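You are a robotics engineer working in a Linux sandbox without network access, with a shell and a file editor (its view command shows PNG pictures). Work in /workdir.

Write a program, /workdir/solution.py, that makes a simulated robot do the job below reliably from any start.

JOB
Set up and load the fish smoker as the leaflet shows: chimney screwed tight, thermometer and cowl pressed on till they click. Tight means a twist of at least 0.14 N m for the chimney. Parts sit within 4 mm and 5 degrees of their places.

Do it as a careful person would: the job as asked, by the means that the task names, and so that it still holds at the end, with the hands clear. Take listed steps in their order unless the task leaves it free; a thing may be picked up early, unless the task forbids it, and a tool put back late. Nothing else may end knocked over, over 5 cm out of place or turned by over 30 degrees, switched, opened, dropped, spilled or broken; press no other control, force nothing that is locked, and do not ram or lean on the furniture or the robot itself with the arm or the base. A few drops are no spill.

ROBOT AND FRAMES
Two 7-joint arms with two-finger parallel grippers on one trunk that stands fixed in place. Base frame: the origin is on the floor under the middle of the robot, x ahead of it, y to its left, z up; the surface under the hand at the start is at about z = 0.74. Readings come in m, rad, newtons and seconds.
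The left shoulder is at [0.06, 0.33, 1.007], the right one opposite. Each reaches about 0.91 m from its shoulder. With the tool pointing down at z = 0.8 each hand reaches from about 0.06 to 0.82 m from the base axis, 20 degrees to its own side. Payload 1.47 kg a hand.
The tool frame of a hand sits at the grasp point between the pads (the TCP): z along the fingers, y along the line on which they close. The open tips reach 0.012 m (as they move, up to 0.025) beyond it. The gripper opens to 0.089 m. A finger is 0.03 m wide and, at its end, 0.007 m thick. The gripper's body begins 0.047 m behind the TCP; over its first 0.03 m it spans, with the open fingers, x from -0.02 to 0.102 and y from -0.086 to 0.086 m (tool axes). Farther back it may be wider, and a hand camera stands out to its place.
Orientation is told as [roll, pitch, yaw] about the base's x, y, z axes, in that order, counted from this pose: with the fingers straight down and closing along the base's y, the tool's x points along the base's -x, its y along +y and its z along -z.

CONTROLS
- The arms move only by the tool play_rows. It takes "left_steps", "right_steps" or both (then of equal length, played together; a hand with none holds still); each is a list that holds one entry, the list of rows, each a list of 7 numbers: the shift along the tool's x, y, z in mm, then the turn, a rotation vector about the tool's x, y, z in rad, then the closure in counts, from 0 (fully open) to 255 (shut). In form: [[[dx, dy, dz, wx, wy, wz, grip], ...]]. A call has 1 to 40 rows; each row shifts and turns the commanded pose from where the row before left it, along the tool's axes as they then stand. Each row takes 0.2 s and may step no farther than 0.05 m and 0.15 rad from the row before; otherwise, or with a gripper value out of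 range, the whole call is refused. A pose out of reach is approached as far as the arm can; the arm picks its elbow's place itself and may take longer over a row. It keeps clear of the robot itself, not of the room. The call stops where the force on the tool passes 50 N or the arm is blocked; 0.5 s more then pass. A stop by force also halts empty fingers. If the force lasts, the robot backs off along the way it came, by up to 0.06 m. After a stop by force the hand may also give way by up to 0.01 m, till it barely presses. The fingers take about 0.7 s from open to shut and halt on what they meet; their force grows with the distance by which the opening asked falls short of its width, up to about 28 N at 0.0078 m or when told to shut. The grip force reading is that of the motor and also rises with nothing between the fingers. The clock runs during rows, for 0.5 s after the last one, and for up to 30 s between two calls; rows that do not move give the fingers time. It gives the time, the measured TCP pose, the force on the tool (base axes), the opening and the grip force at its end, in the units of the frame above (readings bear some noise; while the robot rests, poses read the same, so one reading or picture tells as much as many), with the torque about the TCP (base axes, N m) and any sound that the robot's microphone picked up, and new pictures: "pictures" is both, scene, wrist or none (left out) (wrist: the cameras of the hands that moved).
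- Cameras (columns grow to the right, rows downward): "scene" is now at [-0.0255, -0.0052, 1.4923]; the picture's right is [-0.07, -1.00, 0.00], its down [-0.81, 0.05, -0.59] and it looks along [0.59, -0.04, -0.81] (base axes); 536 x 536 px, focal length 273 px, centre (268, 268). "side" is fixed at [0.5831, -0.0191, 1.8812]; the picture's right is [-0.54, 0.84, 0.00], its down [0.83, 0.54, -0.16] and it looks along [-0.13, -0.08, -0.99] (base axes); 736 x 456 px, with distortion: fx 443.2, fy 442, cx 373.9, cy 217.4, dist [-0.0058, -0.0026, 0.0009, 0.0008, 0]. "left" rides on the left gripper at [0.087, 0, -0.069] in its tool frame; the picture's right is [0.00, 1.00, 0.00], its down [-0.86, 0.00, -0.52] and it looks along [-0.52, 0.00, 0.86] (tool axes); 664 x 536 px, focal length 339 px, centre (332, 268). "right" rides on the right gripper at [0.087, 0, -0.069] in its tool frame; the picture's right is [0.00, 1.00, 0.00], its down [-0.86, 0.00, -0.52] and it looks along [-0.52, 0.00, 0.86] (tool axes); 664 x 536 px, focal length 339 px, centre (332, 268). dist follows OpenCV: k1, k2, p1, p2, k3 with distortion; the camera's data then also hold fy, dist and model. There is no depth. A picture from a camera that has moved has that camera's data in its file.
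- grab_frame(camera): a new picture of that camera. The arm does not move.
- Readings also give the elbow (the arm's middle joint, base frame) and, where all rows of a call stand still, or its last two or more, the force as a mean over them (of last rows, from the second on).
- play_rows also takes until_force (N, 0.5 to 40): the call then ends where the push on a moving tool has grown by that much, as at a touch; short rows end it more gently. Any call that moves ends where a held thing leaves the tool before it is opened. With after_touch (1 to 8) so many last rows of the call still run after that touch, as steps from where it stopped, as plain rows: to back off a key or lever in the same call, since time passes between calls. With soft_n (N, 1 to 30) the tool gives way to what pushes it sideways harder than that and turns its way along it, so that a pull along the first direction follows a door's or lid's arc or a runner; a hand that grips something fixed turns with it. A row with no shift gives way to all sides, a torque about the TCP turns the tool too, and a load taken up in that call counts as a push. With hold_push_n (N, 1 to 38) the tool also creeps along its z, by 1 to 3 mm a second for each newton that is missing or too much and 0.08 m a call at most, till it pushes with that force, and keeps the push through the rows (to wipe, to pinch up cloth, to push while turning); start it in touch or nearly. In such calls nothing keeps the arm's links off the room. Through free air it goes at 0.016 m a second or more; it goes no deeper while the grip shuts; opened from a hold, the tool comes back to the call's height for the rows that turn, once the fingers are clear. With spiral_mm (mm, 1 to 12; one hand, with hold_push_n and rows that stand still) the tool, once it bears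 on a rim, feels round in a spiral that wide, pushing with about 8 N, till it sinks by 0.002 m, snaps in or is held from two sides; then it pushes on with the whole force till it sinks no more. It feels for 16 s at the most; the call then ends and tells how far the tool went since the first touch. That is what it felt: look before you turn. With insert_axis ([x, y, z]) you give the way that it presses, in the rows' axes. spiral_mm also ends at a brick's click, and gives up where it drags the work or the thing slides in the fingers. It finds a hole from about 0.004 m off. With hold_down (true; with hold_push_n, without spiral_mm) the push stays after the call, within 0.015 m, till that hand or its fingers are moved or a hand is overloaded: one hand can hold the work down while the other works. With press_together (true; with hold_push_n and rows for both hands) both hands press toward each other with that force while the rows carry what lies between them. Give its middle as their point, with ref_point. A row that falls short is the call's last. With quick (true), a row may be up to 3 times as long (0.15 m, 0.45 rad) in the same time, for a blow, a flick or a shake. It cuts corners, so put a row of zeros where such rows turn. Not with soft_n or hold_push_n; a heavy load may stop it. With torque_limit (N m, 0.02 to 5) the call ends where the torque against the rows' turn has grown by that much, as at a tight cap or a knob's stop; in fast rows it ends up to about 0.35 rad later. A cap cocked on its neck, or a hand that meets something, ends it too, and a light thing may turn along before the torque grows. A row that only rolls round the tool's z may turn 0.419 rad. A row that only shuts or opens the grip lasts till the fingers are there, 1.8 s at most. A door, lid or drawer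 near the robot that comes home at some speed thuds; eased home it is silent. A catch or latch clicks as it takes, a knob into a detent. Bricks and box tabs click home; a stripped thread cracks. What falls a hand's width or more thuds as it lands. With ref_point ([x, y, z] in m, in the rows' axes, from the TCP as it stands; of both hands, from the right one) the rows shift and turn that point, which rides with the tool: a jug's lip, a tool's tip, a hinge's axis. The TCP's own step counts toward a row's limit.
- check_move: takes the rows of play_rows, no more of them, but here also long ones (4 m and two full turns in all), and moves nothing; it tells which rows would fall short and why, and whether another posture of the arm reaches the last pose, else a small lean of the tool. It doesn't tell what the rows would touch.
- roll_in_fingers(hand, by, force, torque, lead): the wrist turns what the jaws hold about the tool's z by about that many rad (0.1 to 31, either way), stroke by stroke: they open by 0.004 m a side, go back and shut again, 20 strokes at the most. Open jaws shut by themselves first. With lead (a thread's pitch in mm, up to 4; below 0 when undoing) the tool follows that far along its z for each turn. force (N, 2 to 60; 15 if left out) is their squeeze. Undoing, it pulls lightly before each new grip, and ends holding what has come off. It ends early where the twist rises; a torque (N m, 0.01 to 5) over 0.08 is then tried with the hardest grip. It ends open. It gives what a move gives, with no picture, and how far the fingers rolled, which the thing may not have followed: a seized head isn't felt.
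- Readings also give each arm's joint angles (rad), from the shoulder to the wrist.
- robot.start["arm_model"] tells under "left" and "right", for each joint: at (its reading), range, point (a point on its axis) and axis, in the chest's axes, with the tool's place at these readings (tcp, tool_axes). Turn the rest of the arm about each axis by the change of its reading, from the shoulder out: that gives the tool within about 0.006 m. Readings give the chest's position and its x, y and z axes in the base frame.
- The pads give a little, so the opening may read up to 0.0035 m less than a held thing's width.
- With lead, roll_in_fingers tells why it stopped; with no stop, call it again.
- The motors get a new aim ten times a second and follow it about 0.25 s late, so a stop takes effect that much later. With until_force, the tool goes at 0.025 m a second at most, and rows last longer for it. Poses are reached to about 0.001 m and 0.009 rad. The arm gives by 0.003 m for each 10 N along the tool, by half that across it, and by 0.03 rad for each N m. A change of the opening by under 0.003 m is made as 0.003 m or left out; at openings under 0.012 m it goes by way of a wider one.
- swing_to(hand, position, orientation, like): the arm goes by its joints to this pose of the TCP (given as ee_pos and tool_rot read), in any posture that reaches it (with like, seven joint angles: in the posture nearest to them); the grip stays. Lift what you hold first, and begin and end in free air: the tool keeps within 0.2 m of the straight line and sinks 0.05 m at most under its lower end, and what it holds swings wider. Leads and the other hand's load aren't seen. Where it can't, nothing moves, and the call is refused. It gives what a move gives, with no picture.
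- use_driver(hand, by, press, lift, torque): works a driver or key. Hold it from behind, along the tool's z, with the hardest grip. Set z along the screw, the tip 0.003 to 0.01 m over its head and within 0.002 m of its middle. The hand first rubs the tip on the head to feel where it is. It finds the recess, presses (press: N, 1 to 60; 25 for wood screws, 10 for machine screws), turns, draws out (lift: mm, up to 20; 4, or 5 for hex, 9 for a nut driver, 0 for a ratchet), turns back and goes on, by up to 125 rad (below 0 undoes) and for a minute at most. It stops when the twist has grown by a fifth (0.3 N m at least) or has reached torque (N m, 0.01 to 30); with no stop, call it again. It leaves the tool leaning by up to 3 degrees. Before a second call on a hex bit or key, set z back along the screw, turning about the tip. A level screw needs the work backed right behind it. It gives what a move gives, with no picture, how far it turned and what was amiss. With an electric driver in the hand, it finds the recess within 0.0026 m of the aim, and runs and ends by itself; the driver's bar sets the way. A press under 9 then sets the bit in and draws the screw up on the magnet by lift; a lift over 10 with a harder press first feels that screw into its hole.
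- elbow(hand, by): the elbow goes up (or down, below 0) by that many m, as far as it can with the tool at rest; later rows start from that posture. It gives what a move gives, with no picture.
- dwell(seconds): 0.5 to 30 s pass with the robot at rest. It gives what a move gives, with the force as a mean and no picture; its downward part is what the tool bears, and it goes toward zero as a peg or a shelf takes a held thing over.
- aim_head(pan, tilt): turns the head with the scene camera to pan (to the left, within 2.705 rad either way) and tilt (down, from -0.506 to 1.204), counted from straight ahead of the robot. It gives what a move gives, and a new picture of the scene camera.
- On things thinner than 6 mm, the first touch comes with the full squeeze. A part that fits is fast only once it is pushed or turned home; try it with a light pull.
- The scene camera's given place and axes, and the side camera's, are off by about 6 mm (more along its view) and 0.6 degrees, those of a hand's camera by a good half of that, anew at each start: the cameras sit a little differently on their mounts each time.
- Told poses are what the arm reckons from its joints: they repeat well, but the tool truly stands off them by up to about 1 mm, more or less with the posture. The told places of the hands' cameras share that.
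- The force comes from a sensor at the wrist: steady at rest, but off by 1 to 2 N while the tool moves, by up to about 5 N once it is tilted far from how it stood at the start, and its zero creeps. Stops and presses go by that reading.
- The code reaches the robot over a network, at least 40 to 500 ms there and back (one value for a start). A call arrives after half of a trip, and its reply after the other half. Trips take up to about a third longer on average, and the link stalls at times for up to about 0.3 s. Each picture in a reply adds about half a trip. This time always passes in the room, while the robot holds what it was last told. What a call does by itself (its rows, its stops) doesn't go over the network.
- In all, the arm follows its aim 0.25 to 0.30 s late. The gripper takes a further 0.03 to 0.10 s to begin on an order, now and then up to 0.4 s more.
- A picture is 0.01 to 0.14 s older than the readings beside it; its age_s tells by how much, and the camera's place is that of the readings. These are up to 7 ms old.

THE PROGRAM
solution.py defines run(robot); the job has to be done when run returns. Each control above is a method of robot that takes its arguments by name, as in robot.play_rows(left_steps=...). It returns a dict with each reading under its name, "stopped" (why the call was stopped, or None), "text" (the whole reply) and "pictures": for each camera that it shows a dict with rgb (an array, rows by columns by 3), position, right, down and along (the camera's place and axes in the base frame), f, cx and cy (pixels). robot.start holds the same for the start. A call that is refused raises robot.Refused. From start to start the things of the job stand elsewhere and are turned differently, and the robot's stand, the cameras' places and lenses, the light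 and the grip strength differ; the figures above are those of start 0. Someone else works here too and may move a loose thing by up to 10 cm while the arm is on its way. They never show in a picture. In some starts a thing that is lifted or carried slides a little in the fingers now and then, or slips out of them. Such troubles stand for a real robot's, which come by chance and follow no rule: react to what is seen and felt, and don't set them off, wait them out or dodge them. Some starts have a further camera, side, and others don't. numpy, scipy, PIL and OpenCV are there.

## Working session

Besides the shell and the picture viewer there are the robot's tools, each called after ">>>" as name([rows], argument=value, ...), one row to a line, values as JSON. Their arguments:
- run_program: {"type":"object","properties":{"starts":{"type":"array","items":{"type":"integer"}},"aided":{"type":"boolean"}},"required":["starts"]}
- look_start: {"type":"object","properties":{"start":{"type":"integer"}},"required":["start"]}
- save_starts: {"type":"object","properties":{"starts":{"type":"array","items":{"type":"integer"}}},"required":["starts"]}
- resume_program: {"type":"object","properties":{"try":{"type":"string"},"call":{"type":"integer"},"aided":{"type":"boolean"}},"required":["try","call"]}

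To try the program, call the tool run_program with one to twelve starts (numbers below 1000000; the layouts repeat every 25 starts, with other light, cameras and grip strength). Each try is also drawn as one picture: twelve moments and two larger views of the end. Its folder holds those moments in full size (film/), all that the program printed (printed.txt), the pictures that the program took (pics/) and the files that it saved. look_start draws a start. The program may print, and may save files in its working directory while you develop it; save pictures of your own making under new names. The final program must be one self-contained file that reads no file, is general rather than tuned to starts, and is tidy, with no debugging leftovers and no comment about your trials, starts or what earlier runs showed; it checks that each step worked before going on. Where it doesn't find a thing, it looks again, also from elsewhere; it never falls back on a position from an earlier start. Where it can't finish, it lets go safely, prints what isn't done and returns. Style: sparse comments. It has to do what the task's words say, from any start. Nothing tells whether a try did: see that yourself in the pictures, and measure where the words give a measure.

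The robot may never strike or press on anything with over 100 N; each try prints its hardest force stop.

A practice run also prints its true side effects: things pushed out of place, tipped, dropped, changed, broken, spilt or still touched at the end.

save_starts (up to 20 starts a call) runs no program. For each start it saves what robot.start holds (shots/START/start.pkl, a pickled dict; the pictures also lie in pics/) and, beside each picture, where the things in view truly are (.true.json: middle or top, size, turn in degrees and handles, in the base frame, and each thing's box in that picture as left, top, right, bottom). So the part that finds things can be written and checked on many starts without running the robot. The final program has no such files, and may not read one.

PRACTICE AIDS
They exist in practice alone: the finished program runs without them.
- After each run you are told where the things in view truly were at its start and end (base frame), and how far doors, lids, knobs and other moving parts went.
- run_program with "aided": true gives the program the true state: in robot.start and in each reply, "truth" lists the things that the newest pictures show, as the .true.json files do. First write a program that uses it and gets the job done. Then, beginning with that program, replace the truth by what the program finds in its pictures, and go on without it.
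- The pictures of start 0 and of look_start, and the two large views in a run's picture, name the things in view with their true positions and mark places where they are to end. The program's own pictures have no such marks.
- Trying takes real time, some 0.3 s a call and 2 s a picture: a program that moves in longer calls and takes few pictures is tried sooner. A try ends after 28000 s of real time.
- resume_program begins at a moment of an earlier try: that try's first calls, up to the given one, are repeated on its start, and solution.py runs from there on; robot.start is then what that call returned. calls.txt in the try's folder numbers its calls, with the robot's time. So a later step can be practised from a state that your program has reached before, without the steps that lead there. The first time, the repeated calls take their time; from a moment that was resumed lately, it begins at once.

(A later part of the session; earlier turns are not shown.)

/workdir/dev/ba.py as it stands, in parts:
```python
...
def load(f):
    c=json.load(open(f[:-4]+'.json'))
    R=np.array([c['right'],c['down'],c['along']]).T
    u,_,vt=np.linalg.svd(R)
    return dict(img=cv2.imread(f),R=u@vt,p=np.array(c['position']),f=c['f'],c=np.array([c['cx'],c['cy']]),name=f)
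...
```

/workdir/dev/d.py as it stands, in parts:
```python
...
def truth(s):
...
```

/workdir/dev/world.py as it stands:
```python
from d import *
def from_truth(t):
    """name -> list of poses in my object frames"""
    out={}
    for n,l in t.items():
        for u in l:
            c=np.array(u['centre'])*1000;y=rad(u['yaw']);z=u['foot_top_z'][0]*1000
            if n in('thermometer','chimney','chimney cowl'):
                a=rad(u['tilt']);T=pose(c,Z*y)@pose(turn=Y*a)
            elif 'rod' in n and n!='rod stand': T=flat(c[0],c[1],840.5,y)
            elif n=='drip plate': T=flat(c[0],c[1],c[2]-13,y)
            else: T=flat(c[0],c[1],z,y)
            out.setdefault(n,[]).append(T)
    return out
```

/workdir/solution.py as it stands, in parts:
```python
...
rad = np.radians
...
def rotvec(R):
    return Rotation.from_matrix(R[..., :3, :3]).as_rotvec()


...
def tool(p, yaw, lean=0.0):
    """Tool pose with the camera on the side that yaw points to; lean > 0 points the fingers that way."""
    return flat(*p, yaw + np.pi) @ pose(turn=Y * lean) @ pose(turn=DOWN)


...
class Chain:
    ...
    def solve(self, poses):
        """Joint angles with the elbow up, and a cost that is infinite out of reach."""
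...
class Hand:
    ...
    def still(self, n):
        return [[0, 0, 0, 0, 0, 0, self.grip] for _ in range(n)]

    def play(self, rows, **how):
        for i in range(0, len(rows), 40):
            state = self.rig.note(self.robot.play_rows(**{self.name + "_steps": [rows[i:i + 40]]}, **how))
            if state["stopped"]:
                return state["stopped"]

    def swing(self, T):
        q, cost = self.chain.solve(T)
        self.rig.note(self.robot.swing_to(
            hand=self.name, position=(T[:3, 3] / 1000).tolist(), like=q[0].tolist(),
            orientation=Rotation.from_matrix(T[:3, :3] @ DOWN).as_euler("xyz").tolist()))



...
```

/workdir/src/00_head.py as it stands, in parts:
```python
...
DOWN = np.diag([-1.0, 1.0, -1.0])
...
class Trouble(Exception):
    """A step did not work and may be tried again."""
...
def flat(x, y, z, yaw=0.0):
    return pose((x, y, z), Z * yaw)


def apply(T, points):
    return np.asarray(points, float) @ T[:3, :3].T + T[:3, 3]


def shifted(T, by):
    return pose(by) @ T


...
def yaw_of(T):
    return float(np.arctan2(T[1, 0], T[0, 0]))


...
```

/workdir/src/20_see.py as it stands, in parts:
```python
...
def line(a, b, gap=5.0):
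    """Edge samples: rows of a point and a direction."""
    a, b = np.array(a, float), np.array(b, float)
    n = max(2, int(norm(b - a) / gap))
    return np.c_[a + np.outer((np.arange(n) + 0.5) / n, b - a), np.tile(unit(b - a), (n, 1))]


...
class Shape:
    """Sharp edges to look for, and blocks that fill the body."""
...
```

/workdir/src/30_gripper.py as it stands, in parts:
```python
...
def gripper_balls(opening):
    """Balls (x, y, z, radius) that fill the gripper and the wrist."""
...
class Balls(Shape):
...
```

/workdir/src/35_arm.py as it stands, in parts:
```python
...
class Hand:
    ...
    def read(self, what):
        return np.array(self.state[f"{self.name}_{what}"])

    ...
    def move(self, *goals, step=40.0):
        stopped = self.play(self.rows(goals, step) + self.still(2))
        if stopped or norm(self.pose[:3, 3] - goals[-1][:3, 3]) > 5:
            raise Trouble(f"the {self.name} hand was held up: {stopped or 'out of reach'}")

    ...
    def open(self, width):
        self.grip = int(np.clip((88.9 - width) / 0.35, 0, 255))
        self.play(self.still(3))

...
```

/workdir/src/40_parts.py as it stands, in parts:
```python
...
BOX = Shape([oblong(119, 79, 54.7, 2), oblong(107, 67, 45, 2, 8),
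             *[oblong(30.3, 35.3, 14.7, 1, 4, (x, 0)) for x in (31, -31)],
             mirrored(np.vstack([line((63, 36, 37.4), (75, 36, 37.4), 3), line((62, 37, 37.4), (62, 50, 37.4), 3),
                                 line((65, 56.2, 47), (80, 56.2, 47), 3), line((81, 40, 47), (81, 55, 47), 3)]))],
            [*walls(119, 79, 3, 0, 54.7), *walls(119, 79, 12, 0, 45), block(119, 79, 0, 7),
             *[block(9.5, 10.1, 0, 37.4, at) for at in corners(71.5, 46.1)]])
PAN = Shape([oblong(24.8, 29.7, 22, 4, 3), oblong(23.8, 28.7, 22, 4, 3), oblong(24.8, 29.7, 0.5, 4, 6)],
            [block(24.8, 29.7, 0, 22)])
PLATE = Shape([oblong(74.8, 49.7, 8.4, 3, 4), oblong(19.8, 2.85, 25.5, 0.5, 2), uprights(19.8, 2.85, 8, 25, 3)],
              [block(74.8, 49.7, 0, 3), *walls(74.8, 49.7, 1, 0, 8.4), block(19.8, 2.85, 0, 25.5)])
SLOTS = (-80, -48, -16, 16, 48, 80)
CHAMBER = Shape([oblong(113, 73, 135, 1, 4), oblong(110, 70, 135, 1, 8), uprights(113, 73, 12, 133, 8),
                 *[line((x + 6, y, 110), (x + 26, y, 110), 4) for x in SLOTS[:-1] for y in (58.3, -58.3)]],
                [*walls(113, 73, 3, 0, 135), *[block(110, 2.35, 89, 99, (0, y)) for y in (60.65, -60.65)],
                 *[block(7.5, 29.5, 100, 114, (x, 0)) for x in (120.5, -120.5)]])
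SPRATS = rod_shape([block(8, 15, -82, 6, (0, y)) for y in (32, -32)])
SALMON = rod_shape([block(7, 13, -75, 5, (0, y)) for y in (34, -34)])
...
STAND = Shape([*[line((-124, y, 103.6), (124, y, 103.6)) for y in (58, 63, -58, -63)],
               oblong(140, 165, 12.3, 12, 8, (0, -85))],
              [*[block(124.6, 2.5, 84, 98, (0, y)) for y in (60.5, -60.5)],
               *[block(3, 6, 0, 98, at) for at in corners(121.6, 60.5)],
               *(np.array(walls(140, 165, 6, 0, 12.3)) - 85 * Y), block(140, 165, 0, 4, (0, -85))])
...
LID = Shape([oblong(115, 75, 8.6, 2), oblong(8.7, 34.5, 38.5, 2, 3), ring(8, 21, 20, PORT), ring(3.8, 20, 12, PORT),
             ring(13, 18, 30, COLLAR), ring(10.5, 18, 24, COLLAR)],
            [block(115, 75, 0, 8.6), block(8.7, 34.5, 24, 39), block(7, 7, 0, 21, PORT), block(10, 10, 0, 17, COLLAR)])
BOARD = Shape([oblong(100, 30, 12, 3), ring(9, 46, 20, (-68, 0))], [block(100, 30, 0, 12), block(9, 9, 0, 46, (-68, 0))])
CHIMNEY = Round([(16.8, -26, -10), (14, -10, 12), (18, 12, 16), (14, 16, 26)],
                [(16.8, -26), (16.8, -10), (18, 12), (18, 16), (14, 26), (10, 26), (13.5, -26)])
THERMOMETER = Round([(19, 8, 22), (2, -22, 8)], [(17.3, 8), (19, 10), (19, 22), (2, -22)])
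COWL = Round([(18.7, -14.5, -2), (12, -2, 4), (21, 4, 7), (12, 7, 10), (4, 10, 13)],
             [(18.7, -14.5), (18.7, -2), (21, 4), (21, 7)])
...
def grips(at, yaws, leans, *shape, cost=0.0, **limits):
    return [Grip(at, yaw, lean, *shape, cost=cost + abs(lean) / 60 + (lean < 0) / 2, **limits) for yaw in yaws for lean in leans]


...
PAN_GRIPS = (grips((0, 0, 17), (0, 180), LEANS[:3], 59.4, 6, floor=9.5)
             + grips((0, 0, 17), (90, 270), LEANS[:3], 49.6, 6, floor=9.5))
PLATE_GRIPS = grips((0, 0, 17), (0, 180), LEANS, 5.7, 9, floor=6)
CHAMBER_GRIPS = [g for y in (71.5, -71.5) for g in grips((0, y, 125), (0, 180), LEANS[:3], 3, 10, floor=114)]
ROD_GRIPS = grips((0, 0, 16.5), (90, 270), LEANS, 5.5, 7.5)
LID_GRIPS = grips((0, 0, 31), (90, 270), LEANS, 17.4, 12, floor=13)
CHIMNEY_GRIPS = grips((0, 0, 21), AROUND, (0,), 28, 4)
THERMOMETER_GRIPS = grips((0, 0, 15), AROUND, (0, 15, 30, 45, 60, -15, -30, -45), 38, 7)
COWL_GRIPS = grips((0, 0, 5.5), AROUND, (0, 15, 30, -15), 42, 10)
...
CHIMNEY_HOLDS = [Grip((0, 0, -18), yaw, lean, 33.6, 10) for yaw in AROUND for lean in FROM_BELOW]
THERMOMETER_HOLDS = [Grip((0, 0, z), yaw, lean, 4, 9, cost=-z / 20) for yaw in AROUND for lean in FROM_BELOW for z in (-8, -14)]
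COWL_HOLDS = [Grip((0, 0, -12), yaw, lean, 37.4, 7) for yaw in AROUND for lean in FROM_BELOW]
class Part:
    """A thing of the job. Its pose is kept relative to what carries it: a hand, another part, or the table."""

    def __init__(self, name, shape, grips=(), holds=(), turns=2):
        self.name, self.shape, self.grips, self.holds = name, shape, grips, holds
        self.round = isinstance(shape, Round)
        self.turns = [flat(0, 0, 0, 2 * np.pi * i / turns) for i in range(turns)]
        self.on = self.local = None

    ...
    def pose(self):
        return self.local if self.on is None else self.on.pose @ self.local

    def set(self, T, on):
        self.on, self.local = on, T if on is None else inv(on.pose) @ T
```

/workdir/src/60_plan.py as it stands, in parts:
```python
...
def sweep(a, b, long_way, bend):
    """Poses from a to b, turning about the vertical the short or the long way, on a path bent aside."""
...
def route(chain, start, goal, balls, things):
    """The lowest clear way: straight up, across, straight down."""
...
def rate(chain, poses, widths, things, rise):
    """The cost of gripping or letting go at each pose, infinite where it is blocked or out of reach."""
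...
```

```bash
cd /workdir; cat > src/70_job.py <<'E'


# ---------------------------------------------------------------- the job

class Job:
    def __init__(self, robot):
        self.state = dict(robot.start)
        self.hands = [Hand(robot, self.state, name) for name in ("left", "right")]
        self.box, self.stand, self.board = Part("fire box", BOX), Part("rod stand", STAND), Part("board", BOARD)
        self.pans = [Part("wood chip pan", PAN, PAN_GRIPS, rise=58) for _ in range(2)]
        self.plate = Part("drip plate", PLATE, PLATE_GRIPS, rise=28)
        self.chamber = Part("smoke chamber", CHAMBER, CHAMBER_GRIPS, rise=32)
        self.sprats = [Part("sprat rod", SPRATS, ROD_GRIPS, rise=127) for _ in range(4)]
        self.salmon = [Part("salmon rod", SALMON, ROD_GRIPS, rise=120) for _ in range(2)]
        self.lid = Part("smoker lid", LID, LID_GRIPS, turns=1, rise=25)
        self.chimney = Part("chimney", CHIMNEY, CHIMNEY_GRIPS, CHIMNEY_HOLDS, turns=12, rise=40)
        self.thermometer = Part("thermometer", THERMOMETER, THERMOMETER_GRIPS, THERMOMETER_HOLDS, turns=12, rise=55)
        self.cowl = Part("chimney cowl", COWL, COWL_GRIPS, COWL_HOLDS, turns=12, rise=25)
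        self.parts = [self.box, self.stand, self.board, *self.pans, self.plate, self.chamber, *self.sprats,
                      *self.salmon, self.lid, self.chimney, self.thermometer, self.cowl]
        self.fences = []

    def things(self, *but):
        return [(p.shape, p.pose) for p in self.parts if p.local is not None and p not in but]

    def obstacles(self, hand, *but):
        other = self.other(hand)
        return self.things(*but) + self.fences + [(Balls(gripper_balls(other.opening)), other.pose)]

    def other(self, hand):
        return self.hands[hand is self.hands[0]]

    def way(self, hand, start, goal, opening, load=None, held=None):
        balls = gripper_balls(opening)
        if load:
            skin = load.shape.skin()
            balls = np.vstack([balls, np.c_[apply(held, skin[:, :3]), skin[:, 3]]])
        return route(hand.chain, start, goal, balls, self.obstacles(hand, load))

    def travel(self, hand, goal):
        path = self.way(hand, hand.pose, goal, hand.opening, hand.load, hand.load and hand.load.local)
        if path is None:
            raise Trouble(f"the {hand.name} hand has no clear way")
        hand.move(*path)

    def picks(self, hand, part, grips):
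        """The grips that this hand can take, cheapest first."""
        poses = np.array([part.pose @ g.pose for g in grips])
        cost = np.array([g.cost for g in grips]) + np.where(poses[:, 2, 2] < -0.45, 0, np.inf)
        free = np.flatnonzero(np.isfinite(cost))
        if len(free):
            cost[free] += rate(hand.chain, poses[free], [grips[i].width + 2 * GAP for i in free],
                               self.things(part) + self.fences, 50)
        return [(cost[i], grips[i]) for i in np.argsort(cost) if np.isfinite(cost[i])]

    def puts(self, hand, part, seat, grip):
        """The ways to turn the part in its seat with this grip, cheapest first."""
        poses = np.array([seat @ turn @ grip.pose for turn in part.turns])
        cost = rate(hand.chain, poses, [grip.width + 2 * RELEASE] * len(poses), self.things(part) + self.fences, part.rise)
        return [(cost[i], part.turns[i]) for i in np.argsort(cost) if np.isfinite(cost[i])]

    def plan(self, part, seat):
        """The cheapest hand and grip that take the part to its seat, with their cost."""
        options = [(first + second, hand, grip, turn) for hand in self.hands
                   for first, grip in self.picks(hand, part, part.grips)[:24]
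                   for second, turn in self.puts(hand, part, seat, grip)[:2]]
        for cost, hand, grip, turn in sorted(options, key=lambda o: o[0])[:12]:
            goal = shifted(seat @ turn @ grip.pose, Z * part.rise)
            if self.way(hand, part.pose @ grip.pose, goal, grip.width, part, inv(grip.pose)):
                return cost, hand, grip
        return np.inf, None, None
E
python - <<'E'
p='/workdir/src/40_parts.py';s=open(p).read()
s=s.replace("holds=(), turns=2):","holds=(), turns=2, rise=0):").replace("self.name, self.shape, self.grips, self.holds = name, shape, grips, holds","self.name, self.shape, self.grips, self.holds, self.rise = name, shape, grips, holds, rise")
open(p,'w').write(s)
E
cd dev; cat >> world.py <<'E'
class Fake:
    def __init__(s,start): s.start=start
def fences(box):
    x,y=box[:2,3]
    return [(Shape([line((0,0,0),(1,0,0))],[[[0,-330,-50],[200,330,290]]]),pose((x+125,y,740),Y*np.arctan(0.45))),
            (Shape([line((0,0,0),(1,0,0))],[[[-900,-200,0],[900,0,900]]]),pose((x,y-550,740)))]
def job_of(s):
    st=pickle.load(open(f'/workdir/shots/{s}/start.pkl','rb'));J=Job(Fake(st));P=from_truth(truth(s))
    for p in J.parts:
        if P.get(p.name): p.set(P[p.name].pop(0),None)
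    R=J.sprats+J.salmon;c=np.mean([r.pose[:3,3] for r in R],0)
    J.stand.set(flat(c[0],c[1],740,yaw_of(R[0].pose)),None)
    J.fences=fences(J.box.pose)
    for h in J.hands:
        J.state[h.name+'_ee_pos']=h.rest[:3,3]/1000;J.state[h.name+'_tool_rot']=Rotation.from_matrix(h.rest[:3,:3]@DOWN).as_euler('xyz')
    return J
def lean_of(g): return int(round(np.degrees(np.arccos(-g.pose[2,2]))))*(1 if g.pose[2,0]>=-1e-6 else -1)
E
cat > t2.py <<'E'
from world import *
for s in map(int,sys.argv[1:]):
    J=job_of(s);t0=time.time();out=[]
    def do(part,base,seat):
        c,h,g=J.plan(part,base.pose@seat)
        out.append(f'{part.name.split()[-1][:4]}:'+(f'{h.name[0]}{lean_of(g)}({c:.1f})' if h else 'XXXX'));part.set(base.pose@seat,base)
    seats=[flat(31,0,7),flat(-31,0,7)]
    c,i,j=min((J.plan(p,J.box.pose@t)[0],i,j) for i,p in enumerate(J.pans) for j,t in enumerate(seats))
    do(J.pans[i],J.box,seats[j]);do(J.pans[1-i],J.box,seats[1-j])
    do(J.plate,J.box,flat(0,0,37.4));do(J.chamber,J.box,flat(0,0,45))
    far=lambda T:norm(T[:3,3]-J.hands[0].chain.shoulder)
    for R,ix in((J.sprats,(0,2,3,5)),(J.salmon,(1,4))):
        S=sorted([flat(SLOTS[i],0,101.5) for i in ix],key=lambda T:far(J.chamber.pose@T))
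        for r,t in zip(sorted(R,key=lambda r:far(r.pose)),S): do(r,J.chamber,t)
    turn=0 if J.chamber.pose[:2,0]@[-0.3,-1]>0 else np.pi
    do(J.lid,J.chamber,flat(0,0,130,turn))
    for p,base,seat in((J.chimney,J.lid,flat(66,0,35)),(J.thermometer,J.lid,flat(-64,0,13)),(J.cowl,J.chimney,flat(0,0,30.5))):
        B=''.join(h.name[0] for h in J.hands if any(J.puts(h,p,base.pose@seat,g) for g in p.grips if abs(g.pose[0,1])<1e-6 and g.pose[1,1]<0))
        A=''.join(h.name[0] for h in J.hands if J.picks(h,p,p.holds))
        do(p,base,seat);out[-1]+=f'[A {A} B {B}]'
    print(s,' '.join(out),round(time.time()-t0),flush=True)
E
export OMP_NUM_THREADS=1; (python t2.py $(seq 0 12) > /tmp/o1 2>&1 & python t2.py $(seq 13 24) > /tmp/o2 2>&1; wait); cat /tmp/o1 /tmp/o2
```

```text
0 pan:r0(0.7) pan:XXXX plat:l-15(1.7) cham:r0(0.1) rod:l0(0.7) rod:l15(0.6) rod:l15(0.9) rod:l15(1.3) rod:l0(0.8) rod:r15(1.0) lid:r-15(1.3) chim:XXXX[A lr B r] ther:XXXX[A lr B lr] cowl:l15(0.9)[A  B lr] 9
1 pan:r0(0.7) pan:XXXX plat:r0(0.8) cham:r0(0.1) rod:l30(2.6) rod:r45(1.5) rod:r30(1.6) rod:XXXX rod:r15(0.9) rod:r30(2.1) lid:r0(0.4) chim:XXXX[A lr B r] ther:r45(2.4)[A  B lr] cowl:r0(1.1)[A  B lr] 8
2 pan:r0(0.7) pan:XXXX plat:r0(0.6) cham:r0(0.1) rod:l15(1.4) rod:r30(1.4) rod:r30(1.7) rod:r15(0.9) rod:r15(0.9) rod:r15(0.8) lid:r0(0.4) chim:XXXX[A lr B r] ther:XXXX[A lr B lr] cowl:r15(1.2)[A  B lr] 10
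3 pan:r0(0.7) pan:XXXX plat:r15(1.1) cham:r0(0.1) rod:l30(2.2) rod:r30(2.5) rod:r30(1.8) rod:r30(1.8) rod:r15(1.0) rod:r15(1.0) lid:r0(0.4) chim:XXXX[A lr B r] ther:r0(0.4)[A lr B lr] cowl:r0(1.2)[A  B r] 10
4 pan:r0(0.7) pan:XXXX plat:l0(0.9) cham:r0(0.1) rod:l15(0.8) rod:l15(0.6) rod:l15(0.9) rod:l15(1.1) rod:l15(0.9) rod:l15(1.0) lid:r0(0.7) chim:XXXX[A lr B r] ther:l15(0.9)[A  B lr] cowl:l15(1.0)[A  B lr] 10
5 pan:l0(0.7) pan:XXXX plat:l0(0.6) cham:r0(0.1) rod:l15(0.8) rod:l15(0.6) rod:l15(0.9) rod:l30(2.3) rod:l15(0.9) rod:l15(1.1) lid:r0(0.6) chim:XXXX[A lr B r] ther:r15(1.0)[A  B lr] cowl:r30(1.5)[A  B lr] 8
6 pan:r0(0.7) pan:XXXX plat:r0(0.6) cham:r0(0.1) rod:l0(0.7) rod:l15(0.7) rod:r30(1.2) rod:r15(0.8) rod:l15(0.9) rod:r0(0.6) lid:r0(1.1) chim:XXXX[A lr B lr] ther:XXXX[A lr B lr] cowl:l15(0.9)[A  B lr] 11
7 pan:r0(0.7) pan:XXXX plat:r30(1.1) cham:r0(0.1) rod:l30(2.3) rod:l30(2.4) rod:l55(4.5) rod:XXXX rod:l30(1.6) rod:r30(2.3) lid:r0(1.1) chim:r0(1.3)[A  B r] ther:r15(0.8)[A lr B lr] cowl:r15(0.9)[A  B r] 10
8 pan:r0(0.8) pan:r15(1.0) plat:l15(1.0) cham:r0(0.1) rod:l15(0.8) rod:l15(1.0) rod:l30(2.2) rod:XXXX rod:l15(0.9) rod:l30(1.9) lid:r0(0.4) chim:XXXX[A lr B r] ther:l15(0.9)[A  B lr] cowl:r0(0.7)[A  B lr] 10
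9 pan:r0(0.7) pan:l15(2.9) plat:l0(0.8) cham:r0(0.1) rod:l0(0.8) rod:l15(0.5) rod:l15(1.2) rod:r30(2.6) rod:l15(0.9) rod:r15(1.3) lid:r0(0.4) chim:XXXX[A lr B r] ther:XXXX[A lr B lr] cowl:r15(1.1)[A  B lr] 10
10 pan:r0(0.7) pan:XXXX plat:r15(0.9) cham:r0(0.1) rod:l0(0.6) rod:l0(0.5) rod:l15(0.9) rod:l15(0.9) rod:l0(0.6) rod:l15(0.9) lid:r0(1.0) chim:r0(0.9)[A l B r] ther:l0(0.4)[A lr B lr] cowl:l15(0.9)[A  B lr] 13
/workdir/dev/world.py:31: RuntimeWarning: invalid value encountered in arccos
  def lean_of(g): return int(round(np.degrees(np.arccos(-g.pose[2,2]))))*(1 if g.pose[2,0]>=-1e-6 else -1)
Traceback (most recent call last):
  File "/workdir/dev/t2.py", line 20, in <module>
    do(p,base,seat);out[-1]+=f'[A {A} B {B}]'
    ~~^^^^^^^^^^^^^
  File "/workdir/dev/t2.py", line 6, in do
    out.append(f'{part.name.split()[-1][:4]}:'+(f'{h.name[0]}{lean_of(g)}({c:.1f})' if h else 'XXXX'));part.set(base.pose@seat,base)
                                                              ~~~~~~~^^^
  File "/workdir/dev/world.py", line 31, in lean_of
    def lean_of(g): return int(round(np.degrees(np.arccos(-g.pose[2,2]))))*(1 if g.pose[2,0]>=-1e-6 else -1)
                               ~~~~~^^^^^^^^^^^^^^^^^^^^^^^^^^^^^^^^^^^^^
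ValueError: cannot convert float NaN to integer
13 pan:r0(0.7) pan:XXXX plat:l15(1.1) cham:r0(0.1) rod:l15(0.8) rod:l15(0.6) rod:l15(1.0) rod:l30(2.3) rod:l15(0.9) rod:l15(1.3) lid:r0(0.6) chim:XXXX[A lr B r] ther:l60(3.0)[A lr B lr] cowl:r0(0.7)[A  B lr] 8
14 pan:r0(0.7) pan:XXXX plat:r15(0.8) cham:r0(0.1) rod:l15(1.3) rod:l30(2.1) rod:l30(2.6) rod:r30(1.9) rod:r30(1.3) rod:r15(1.6) lid:r0(0.4) chim:XXXX[A lr B r] ther:XXXX[A lr B lr] cowl:r0(0.8)[A  B lr] 8
15 pan:r0(0.7) pan:XXXX plat:l30(1.2) cham:r0(0.1) rod:l15(1.0) rod:l30(2.0) rod:l30(2.4) rod:r30(2.6) rod:l15(1.4) rod:r30(2.3) lid:r0(0.4) chim:r0(0.4)[A l B r] ther:r0(0.7)[A lr B lr] cowl:r0(0.8)[A  B lr] 11
16 pan:r0(0.7) pan:XXXX plat:r0(0.7) cham:r0(0.1) rod:l30(2.3) rod:r30(2.2) rod:r30(1.8) rod:r15(1.3) rod:r15(0.9) rod:r15(1.2) lid:r0(0.4) chim:XXXX[A lr B r] ther:r0(0.5)[A  B lr] cowl:r-15(2.3)[A  B r] 9
17 pan:r0(0.7) pan:XXXX plat:r15(1.7) cham:r0(0.1) rod:l30(2.4) rod:l30(2.4) rod:r55(4.0) rod:r30(2.2) rod:r30(1.4) rod:r15(1.5) lid:r0(0.4) chim:r0(0.4)[A lr B r] ther:XXXX[A lr B lr] cowl:r0(0.7)[A  B r] 9
18 pan:r0(0.7) pan:XXXX plat:r0(0.6) cham:r0(0.1) rod:l30(2.5) rod:r55(4.1) rod:r30(3.0) rod:r30(2.0) rod:r30(1.3) rod:r15(1.7) lid:r0(0.9) chim:XXXX[A lr B r] ther:XXXX[A lr B lr] cowl:r30(1.2)[A  B r] 7
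19 pan:r0(0.7) pan:XXXX plat:r15(1.6) cham:r0(0.1) rod:XXXX rod:l30(2.2) rod:r45(1.9) rod:XXXX rod:r30(1.1) rod:l45(2.6) lid:r0(0.5) chim:XXXX[A lr B r] ther:r15(0.9)[A lr B lr] cowl:r15(1.0)[A  B lr] 10
20 pan:r0(0.7) pan:XXXX plat:l15(1.1) cham:r0(0.1) rod:l15(0.8) rod:l15(0.9) rod:l15(1.5) rod:l30(2.4) rod:l15(0.9) rod:r30(1.7) lid:r0(0.4) chim:XXXX[A lr B r] ther:l15(1.0)[A lr B lr] cowl:r30(1.3)[A  B lr] 10
21 pan:r0(0.7) pan:l15(1.7) plat:r15(1.6) cham:r0(0.1) rod:l15(0.9) rod:l15(1.0) rod:r30(1.2) rod:r15(0.8) rod:l15(0.9) rod:r0(0.5) lid:r-15(1.2) chim:XXXX[A lr B r] ther:XXXX[A  B lr] cowl:l15(0.9)[A  B lr] 11
22 pan:r0(0.7) pan:XXXX plat:l0(1.6) cham:r0(0.1) rod:l0(0.7) rod:l15(0.6) rod:l15(0.9) rod:XXXX rod:l15(0.9) rod:l15(1.4) lid:r0(0.4) chim:XXXX[A lr B r] ther:XXXX[A lr B lr] cowl:r15(0.9)[A  B lr] 8
23 pan:r0(0.9) pan:XXXX plat:r0(0.6) cham:r0(0.1) rod:l0(0.6) rod:l0(0.4) rod:l0(0.7) rod:r15(0.9) rod:l0(0.6) rod:r0(0.6) lid:r-30(1.9) chim:XXXX[A lr B r] ther:XXXX[A lr B lr] cowl:l15(0.9)[A  B lr] 12
24 pan:r15(1.1) pan:XXXX plat:l0(1.0) cham:r0(0.1) rod:l0(0.6) rod:l0(0.5) rod:l15(0.9) rod:l15(1.0) rod:l0(0.6) rod:l15(1.1) lid:r0(0.8) chim:r0(0.2)[A lr B r] ther:r30(2.1)[A  B lr] cowl:r0(0.7)[A  B lr] 9
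```

```bash
cd /workdir/dev; sed -i 's/np.arccos(-g.pose\[2,2\])/np.arccos(np.clip(-g.pose[2,2],-1,1))/' world.py; cat > t3.py <<'E'
from world import *
for s,k in ((22,3),(8,3),(7,3),(1,3),(19,0),(19,3)):
    J=job_of(s)
    J.chamber.set(J.box.pose@flat(0,0,45),J.box)
    far=lambda T:norm(T[:3,3]-J.hands[0].chain.shoulder)
    S=sorted([flat(SLOTS[i],0,101.5) for i in (0,2,3,5)],key=lambda T:far(J.chamber.pose@T))
    r=sorted(J.sprats,key=lambda r:far(r.pose))[k];seat=J.chamber.pose@S[k]
    print(s,r.pose[:3,3],seat[:3,3])
    for h in J.hands:
        for c,g in J.picks(h,r,r.grips):
            P=J.puts(h,r,seat,g)
            print('  ',h.name,lean_of(g),round(c,1),[(round(c2,1),J.way(h,r.pose@g.pose,shifted(seat@t@g.pose,Z*r.rise),g.width,r,inv(g.pose)) is not None) for c2,t in P])
E
python t3.py
```

```text
22 [650.  353.  840.5] [ 618.75 -121.4   886.5 ]
   left 0 0.3 []
   left 15 0.5 []
   left -15 1.5 []
8 [722.  195.  840.5] [ 640.75 -166.4   886.5 ]
   left 15 0.5 []
   left 0 1.0 []
   left 30 1.6 []
   left -30 3.8 []
   right 55 2.2 []
7 [720.  141.  840.5] [ 683.79 -211.95  886.5 ]
   left 15 0.5 []
   left 30 1.3 []
   left 0 1.5 []
   left -30 2.7 []
   left -15 3.2 []
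   left 55 3.2 []
   right 45 1.1 []
   right 55 1.5 []
1 [682.   84.  840.5] [ 734.78 -191.11  886.5 ]
   left 15 0.5 []
   left 0 0.6 []
   left 30 1.5 []
   left -30 2.8 []
   left -15 3.2 []
   left 55 3.4 []
   right 30 0.8 []
   right 45 1.1 []
   right -30 1.3 []
   right 55 1.6 []
   right 15 1.7 []
   right -15 2.7 []
19 [685.  259.  840.5] [ 588.92 -170.54  886.5 ]
   left 0 0.2 []
   left 15 0.5 []
19 [686.  136.  840.5] [ 735.08 -105.46  886.5 ]
   left 0 0.3 []
   left 15 0.5 []
   left 30 1.5 []
   left -30 2.7 []
   left -15 3.1 []
   left 55 3.4 []
   right 30 1.1 []
   right 45 1.1 []
   right 55 1.5 []
   right -30 1.6 []
```

```bash
cd /workdir; cat > mk.sh <<'E'
#!/bin/bash
# mk.sh [extra dev files]: build solution.py
cat /workdir/src/*.py "$@" > /workdir/solution.py
E
chmod +x mk.sh; cat > dev/x1.py <<'E'

def run(robot):
    np.set_printoptions(precision=2,suppress=True,linewidth=200)
    J=Job(robot);L,R=J.hands
    for h in J.hands: h.swing(h.rest)
    for h,seq in ((L,[((650,353,1000),0,0),((650,353,1000),0,30),((650,353,1000),0,45),((650,353,1000),0,55),((620,-120,1040),0,45),((620,-120,1040),0,30),((650,330,1000),0,30),((650,330,1000),10,30),((650,330,1000),-10,30),((600,200,1000),0,45),((690,-210,1040),0,55),((690,-210,1040),0,45),((735,-105,1040),-66,45),((590,-170,1040),-66,45),((590,-170,1040),-66,30)]),
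                  (R,[((720,140,980),0,45),((684,-212,1040),0,45),((684,-330,1040),0,45),((735,-191,1040),100,45),((735,-191,1040),100,55),((682,84,1000),0,45),((720,200,980),0,55),((640,-166,1040),0,55)])):
        for p,yaw,lean in seq:
            T=tool(p,rad(yaw),rad(lean));q,c=h.chain.solve(T)
            rows=h.rows(sweep(h.pose,T,False,0*X)[1:])
            r=robot.check_move(**{h.name+'_steps':[rows[:40]]})
            t0=J.state['time'];st=h.play(rows+h.still(2))
            D=inv(T)@h.pose
            print(h.name[0],p,yaw,lean,q[0],c,'|',h.read('joint angles'),round(norm(D[:3,3]),1),round(norm(rotvec(D)),3),st,len(rows),round(J.state['time']-t0,1),r['text'][:150].replace('\n',' '))
        h.swing(h.rest)
E
./mk.sh dev/x1.py
```

```text
(no output)
```

>>> run_program(starts=[22])

```text
start 22: the program ran to its end; ended at 80 s after 50 calls; force stops 0; side effects: none; picture: runs/011_start22/film.png
truly, at the start (base frame, m): fire box middle [0.609, -0.042, 0.767], turned -83.0 degrees; drip plate middle [0.477, 0.301, 0.763], turned -13.0 degrees; smoke chamber middle [0.666, -0.333, 0.811], turned -93.0 degrees; wood chip pan middle [0.431, 0.186, 0.755], turned -94.0 degrees; wood chip pan middle [0.512, 0.18, 0.755], turned -94.0 degrees; sprat rod middle [0.65, 0.353, 0.81], turned -94.0 degrees; salmon rod middle [0.638, 0.19, 0.814], turned -94.0 degrees; sprat rod middle [0.647, 0.313, 0.81], turned -94.0 degrees; sprat rod middle [0.644, 0.272, 0.81], turned -94.0 degrees; salmon rod middle [0.636, 0.149, 0.814], turned -94.0 degrees; sprat rod middle [0.641, 0.231, 0.81], turned -94.0 degrees; smoker lid middle [0.495, -0.325, 0.764], turned -93.0 degrees; thermometer middle [0.491, 0.008, 0.762], turned -154.0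 degrees; chimney middle [0.379, -0.03, 0.763], turned -74.0 degrees; chimney cowl middle [0.414, -0.109, 0.766], turned -81.0 degrees; fittings holder middle [0.418, -0.037, 0.763], turned -103.0 degrees
truly, at the end (base frame, m): fire box middle [0.609, -0.042, 0.767], turned -83.0 degrees; drip plate middle [0.477, 0.301, 0.763], turned -13.0 degrees; smoke chamber middle [0.666, -0.333, 0.811], turned -93.0 degrees; wood chip pan middle [0.431, 0.186, 0.755], turned -94.0 degrees; wood chip pan middle [0.512, 0.18, 0.755], turned -94.0 degrees; sprat rod middle [0.65, 0.353, 0.81], turned -94.0 degrees; salmon rod middle [0.638, 0.19, 0.814], turned -94.0 degrees; sprat rod middle [0.647, 0.313, 0.81], turned -94.0 degrees; sprat rod middle [0.644, 0.272, 0.81], turned -94.0 degrees; salmon rod middle [0.636, 0.149, 0.814], turned -94.0 degrees; sprat rod middle [0.641, 0.231, 0.81], turned -94.0 degrees; smoker lid middle [0.495, -0.325, 0.764], turned -93.0 degrees; thermometer middle [0.491, 0.008, 0.762], turned -154.0 degrees; chimney middle [0.379, -0.03, 0.763], turned -74.0 degrees; chimney cowl middle [0.414, -0.109, 0.766], turned -81.0 degrees
lear posture reaches the last pose fro
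l (735, -105, 1040) -66 45 [ 0.47  0.82  0.    0.93  0.64  0.84 -0.98] [0.65] | [ 0.41  1.09  1.21  0.6   1.62 -1.07 -2.47] 68.0 0.775 None 9 2.2 left hand would fall short: row 4, 5, 6, 7, 8, 9 (row 4: the arm is stretched; short by 0.013 m and 0.122 rad; another posture of the arm reaches the 
l (590, -170, 1040) -66 45 [ 0.71  0.43  0.    1.56  0.67  0.51 -0.92] [0.11] | [ 0.4   1.15  1.5   0.52  1.7  -1.1  -2.94] 69.1 0.385 None 6 2.1 left hand would fall short: row 4, 5, 6 (row 4: the arm is stretched; short by 0.023 m and 0.122 rad; another posture of the arm reaches the last pose
l (590, -170, 1040) -66 30 [ 0.7   0.55  0.    1.27  0.29  0.87 -0.59] [0.] | [ 0.4   1.15  1.53  0.52  1.68 -1.11 -2.96] 67.8 0.475 None 4 1.8 left hand would fall short: row 1, 2, 3, 4 (row 1: the arm is stretched; short by 0.016 m and 0.122 rad; another posture of the arm reaches the last p
r (720, 140, 980) 0 45 [ 0.72  0.9   0.    0.95 -0.72  0.79  1.1 ] [0.6] | [ 0.43  0.98  0.64  0.9  -1.27  0.99  1.23] 4.3 0.007 None 21 5.8 every row is in reach
r (684, -212, 1040) 0 45 [ 0.18  0.11  0.    2.04 -0.53  0.25  0.64] [0.9] | [-0.62  0.17  0.82  2.01 -0.8   0.32  0.83] 1.2 0.004 None 11 3.6 every row is in reach
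r (684, -330, 1040) 0 45 [ 0.    0.07  0.    2.12 -0.    0.17  0.  ] [inf] | [-1.02  0.14  1.02  2.1  -0.39  0.2   0.3 ] 0.7 0.008 None 4 2.3 every row is in reach
r (735, -191, 1040) 100 45 [-0.07  1.12  0.    0.5   0.8   1.88 -1.61] [inf] | [-0.36  1.19  1.32  0.55 -0.37  1.64 -1.37] 7.3 0.085 None 13 3.7 right hand would fall short: row 13 (row 13: the arm is stretched; short by 0.007 m and 0.087 rad; no clear posture reaches the last pose from here; i
r (735, -191, 1040) 100 55 [-0.11  1.15  0.    0.5   0.97  1.87 -1.64] [inf] | [-0.28  1.21  1.29  0.41 -0.35  1.71 -1.4 ] 6.3 0.163 None 2 1.6 right hand would fall short: row 1, 2 (row 1: the arm is stretched; short by 0.003 m and 0.07 rad; no clear posture reaches the last pose from here; i
r (682, 84, 1000) 0 45 [ 0.68  0.58  0.    1.41 -0.81  0.66  1.21] [0.] | [ 0.59  0.58  0.11  1.4  -0.88  0.68  1.24] 0.6 0.007 None 13 4.3 every row is in reach
r (720, 200, 980) 0 55 [ 0.8   1.13  0.    0.62 -0.9   0.85  1.23] [inf] | [ 0.8   1.13  0.03  0.62 -0.93  0.86  1.23] 0.9 0.006 None 4 2.3 every row is in reach
r (640, -166, 1040) 0 55 [ 0.23  0.01  0.    2.14 -1.35  0.19  1.48] [inf] | [ 0.43  0.01 -0.2   2.14 -1.36  0.19  1.49] 0.2 0.005 None 11 3.6 every row is in reach
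```

```bash
cd /workdir; cut -c1-260 runs/011_start22/printed.txt | head -13
```

```text
l (650, 353, 1000) 0 0 [-0.04  0.4   0.    1.41 -0.    1.32 -0.04] [0.] | [-0.21  0.41  0.21  1.42 -0.09  1.32  0.01] 2.0 0.004 None 11 3.8 every row is in reach
l (650, 353, 1000) 0 30 [-0.04  0.06  0.    2.08  0.05  0.48 -0.08] [0.22] | [-0.26  0.07  0.22  2.07  0.01  0.48 -0.06] 0.4 0.007 None 4 2.4 every row is in reach
l (650, 353, 1000) 0 45 [-0.01  0.02  0.    2.29  0.24  0.04 -0.24] [inf] | [-0.26  0.02  0.24  2.3   0.14  0.03 -0.16] 0.5 0.006 None 2 1.9 every row is in reach
l (650, 353, 1000) 0 55 [-0.13  0.06  0.    2.39 -0.4  -0.28  0.31] [inf] | [-1.17  0.27  1.38  2.29  1.   -0.37 -1.08] 1.0 0.006 None 2 2.3 every row is in reach
l (620, -120, 1040) 0 45 [ 0.8   0.47  0.    1.45 -0.8   0.78  1.26] [0.] | [ 0.63  1.08  0.96  0.49  1.63 -1.33 -2.09] 67.0 0.019 None 14 4.0 left hand would fall short: row 13, 14 (row 13: the arm is stretched; short by 0.034 m and 0.017 rad; another posture
l (620, -120, 1040) 0 30 [ 0.77  0.58  0.    1.19 -0.42  1.02  0.93] [0.] | [ 0.63  1.08  0.96  0.49  1.63 -1.33 -2.08] 67.1 0.282 None 3 1.3 left hand would fall short: row 1, 2, 3 (row 1: the arm is stretched; short by 0.022 m and 0.087 rad; another posture 
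l (650, 330, 1000) 0 30 [-0.    0.06  0.    2.08  0.    0.48 -0.  ] [0.22] | [-0.69  0.81  1.35  1.4   2.04 -1.11 -2.46] 0.7 0.002 None 12 4.1 every row is in reach
l (650, 330, 1000) 10 30 [ 0.02  0.07  0.    2.07 -0.2   0.5   0.34] [0.15] | [-0.61  0.78  1.26  1.38  2.01 -1.14 -2.26] 0.5 0.004 None 2 1.8 every row is in reach
l (650, 330, 1000) -10 30 [-0.02  0.07  0.    2.07  0.2   0.5  -0.34] [0.15] | [-0.75  0.87  1.43  1.37  2.06 -1.11 -2.69] 0.8 0.002 None 3 2.2 every row is in reach
l (600, 200, 1000) 0 45 [ 0.19 -0.08  0.    2.33 -0.89  0.17  1.02] [inf] | [-0.61  0.37  1.29  1.97  1.83 -0.74 -1.71] 0.8 0.001 None 5 2.5 every row is in reach
l (690, -210, 1040) 0 55 [ 0.85  1.    0.    0.68 -0.88  0.93  1.2 ] [inf] | [ 0.62  1.12  0.94  0.48  1.56 -1.24 -2.06] 167.2 0.073 None 13 3.5 left hand would fall short: row 8, 9, 10, 11, 12, 13 (row 8: the arm is stretched; short by 0.005 m and 0.0 rad; an
l (690, -210, 1040) 0 45 [ 0.84  1.02  0.    0.55 -0.63  1.08  1.  ] [inf] | [ 0.64  1.13  0.94  0.44  1.55 -1.25 -2.08] 166.6 0.1 None 5 2.1 left hand would fall short: row 1, 2, 3, 4, 5 (row 1: the arm is stretched; short by 0.034 m and 0.017 rad; no clear p
l (735, -105, 1040) -66 45 [ 0.47  0.82  0.    0.93  0.64  0.84 -0.98] [0.65] | [ 0.41  1.09  1.21  0.6   1.62 -1.07 -2.47] 68.0 0.775 None 9 2.2 left hand would fall short: row 4, 5, 6, 7, 8, 9 (row 4: the arm is stretched; short by 0.013 m and 0.122 rad; ano
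```

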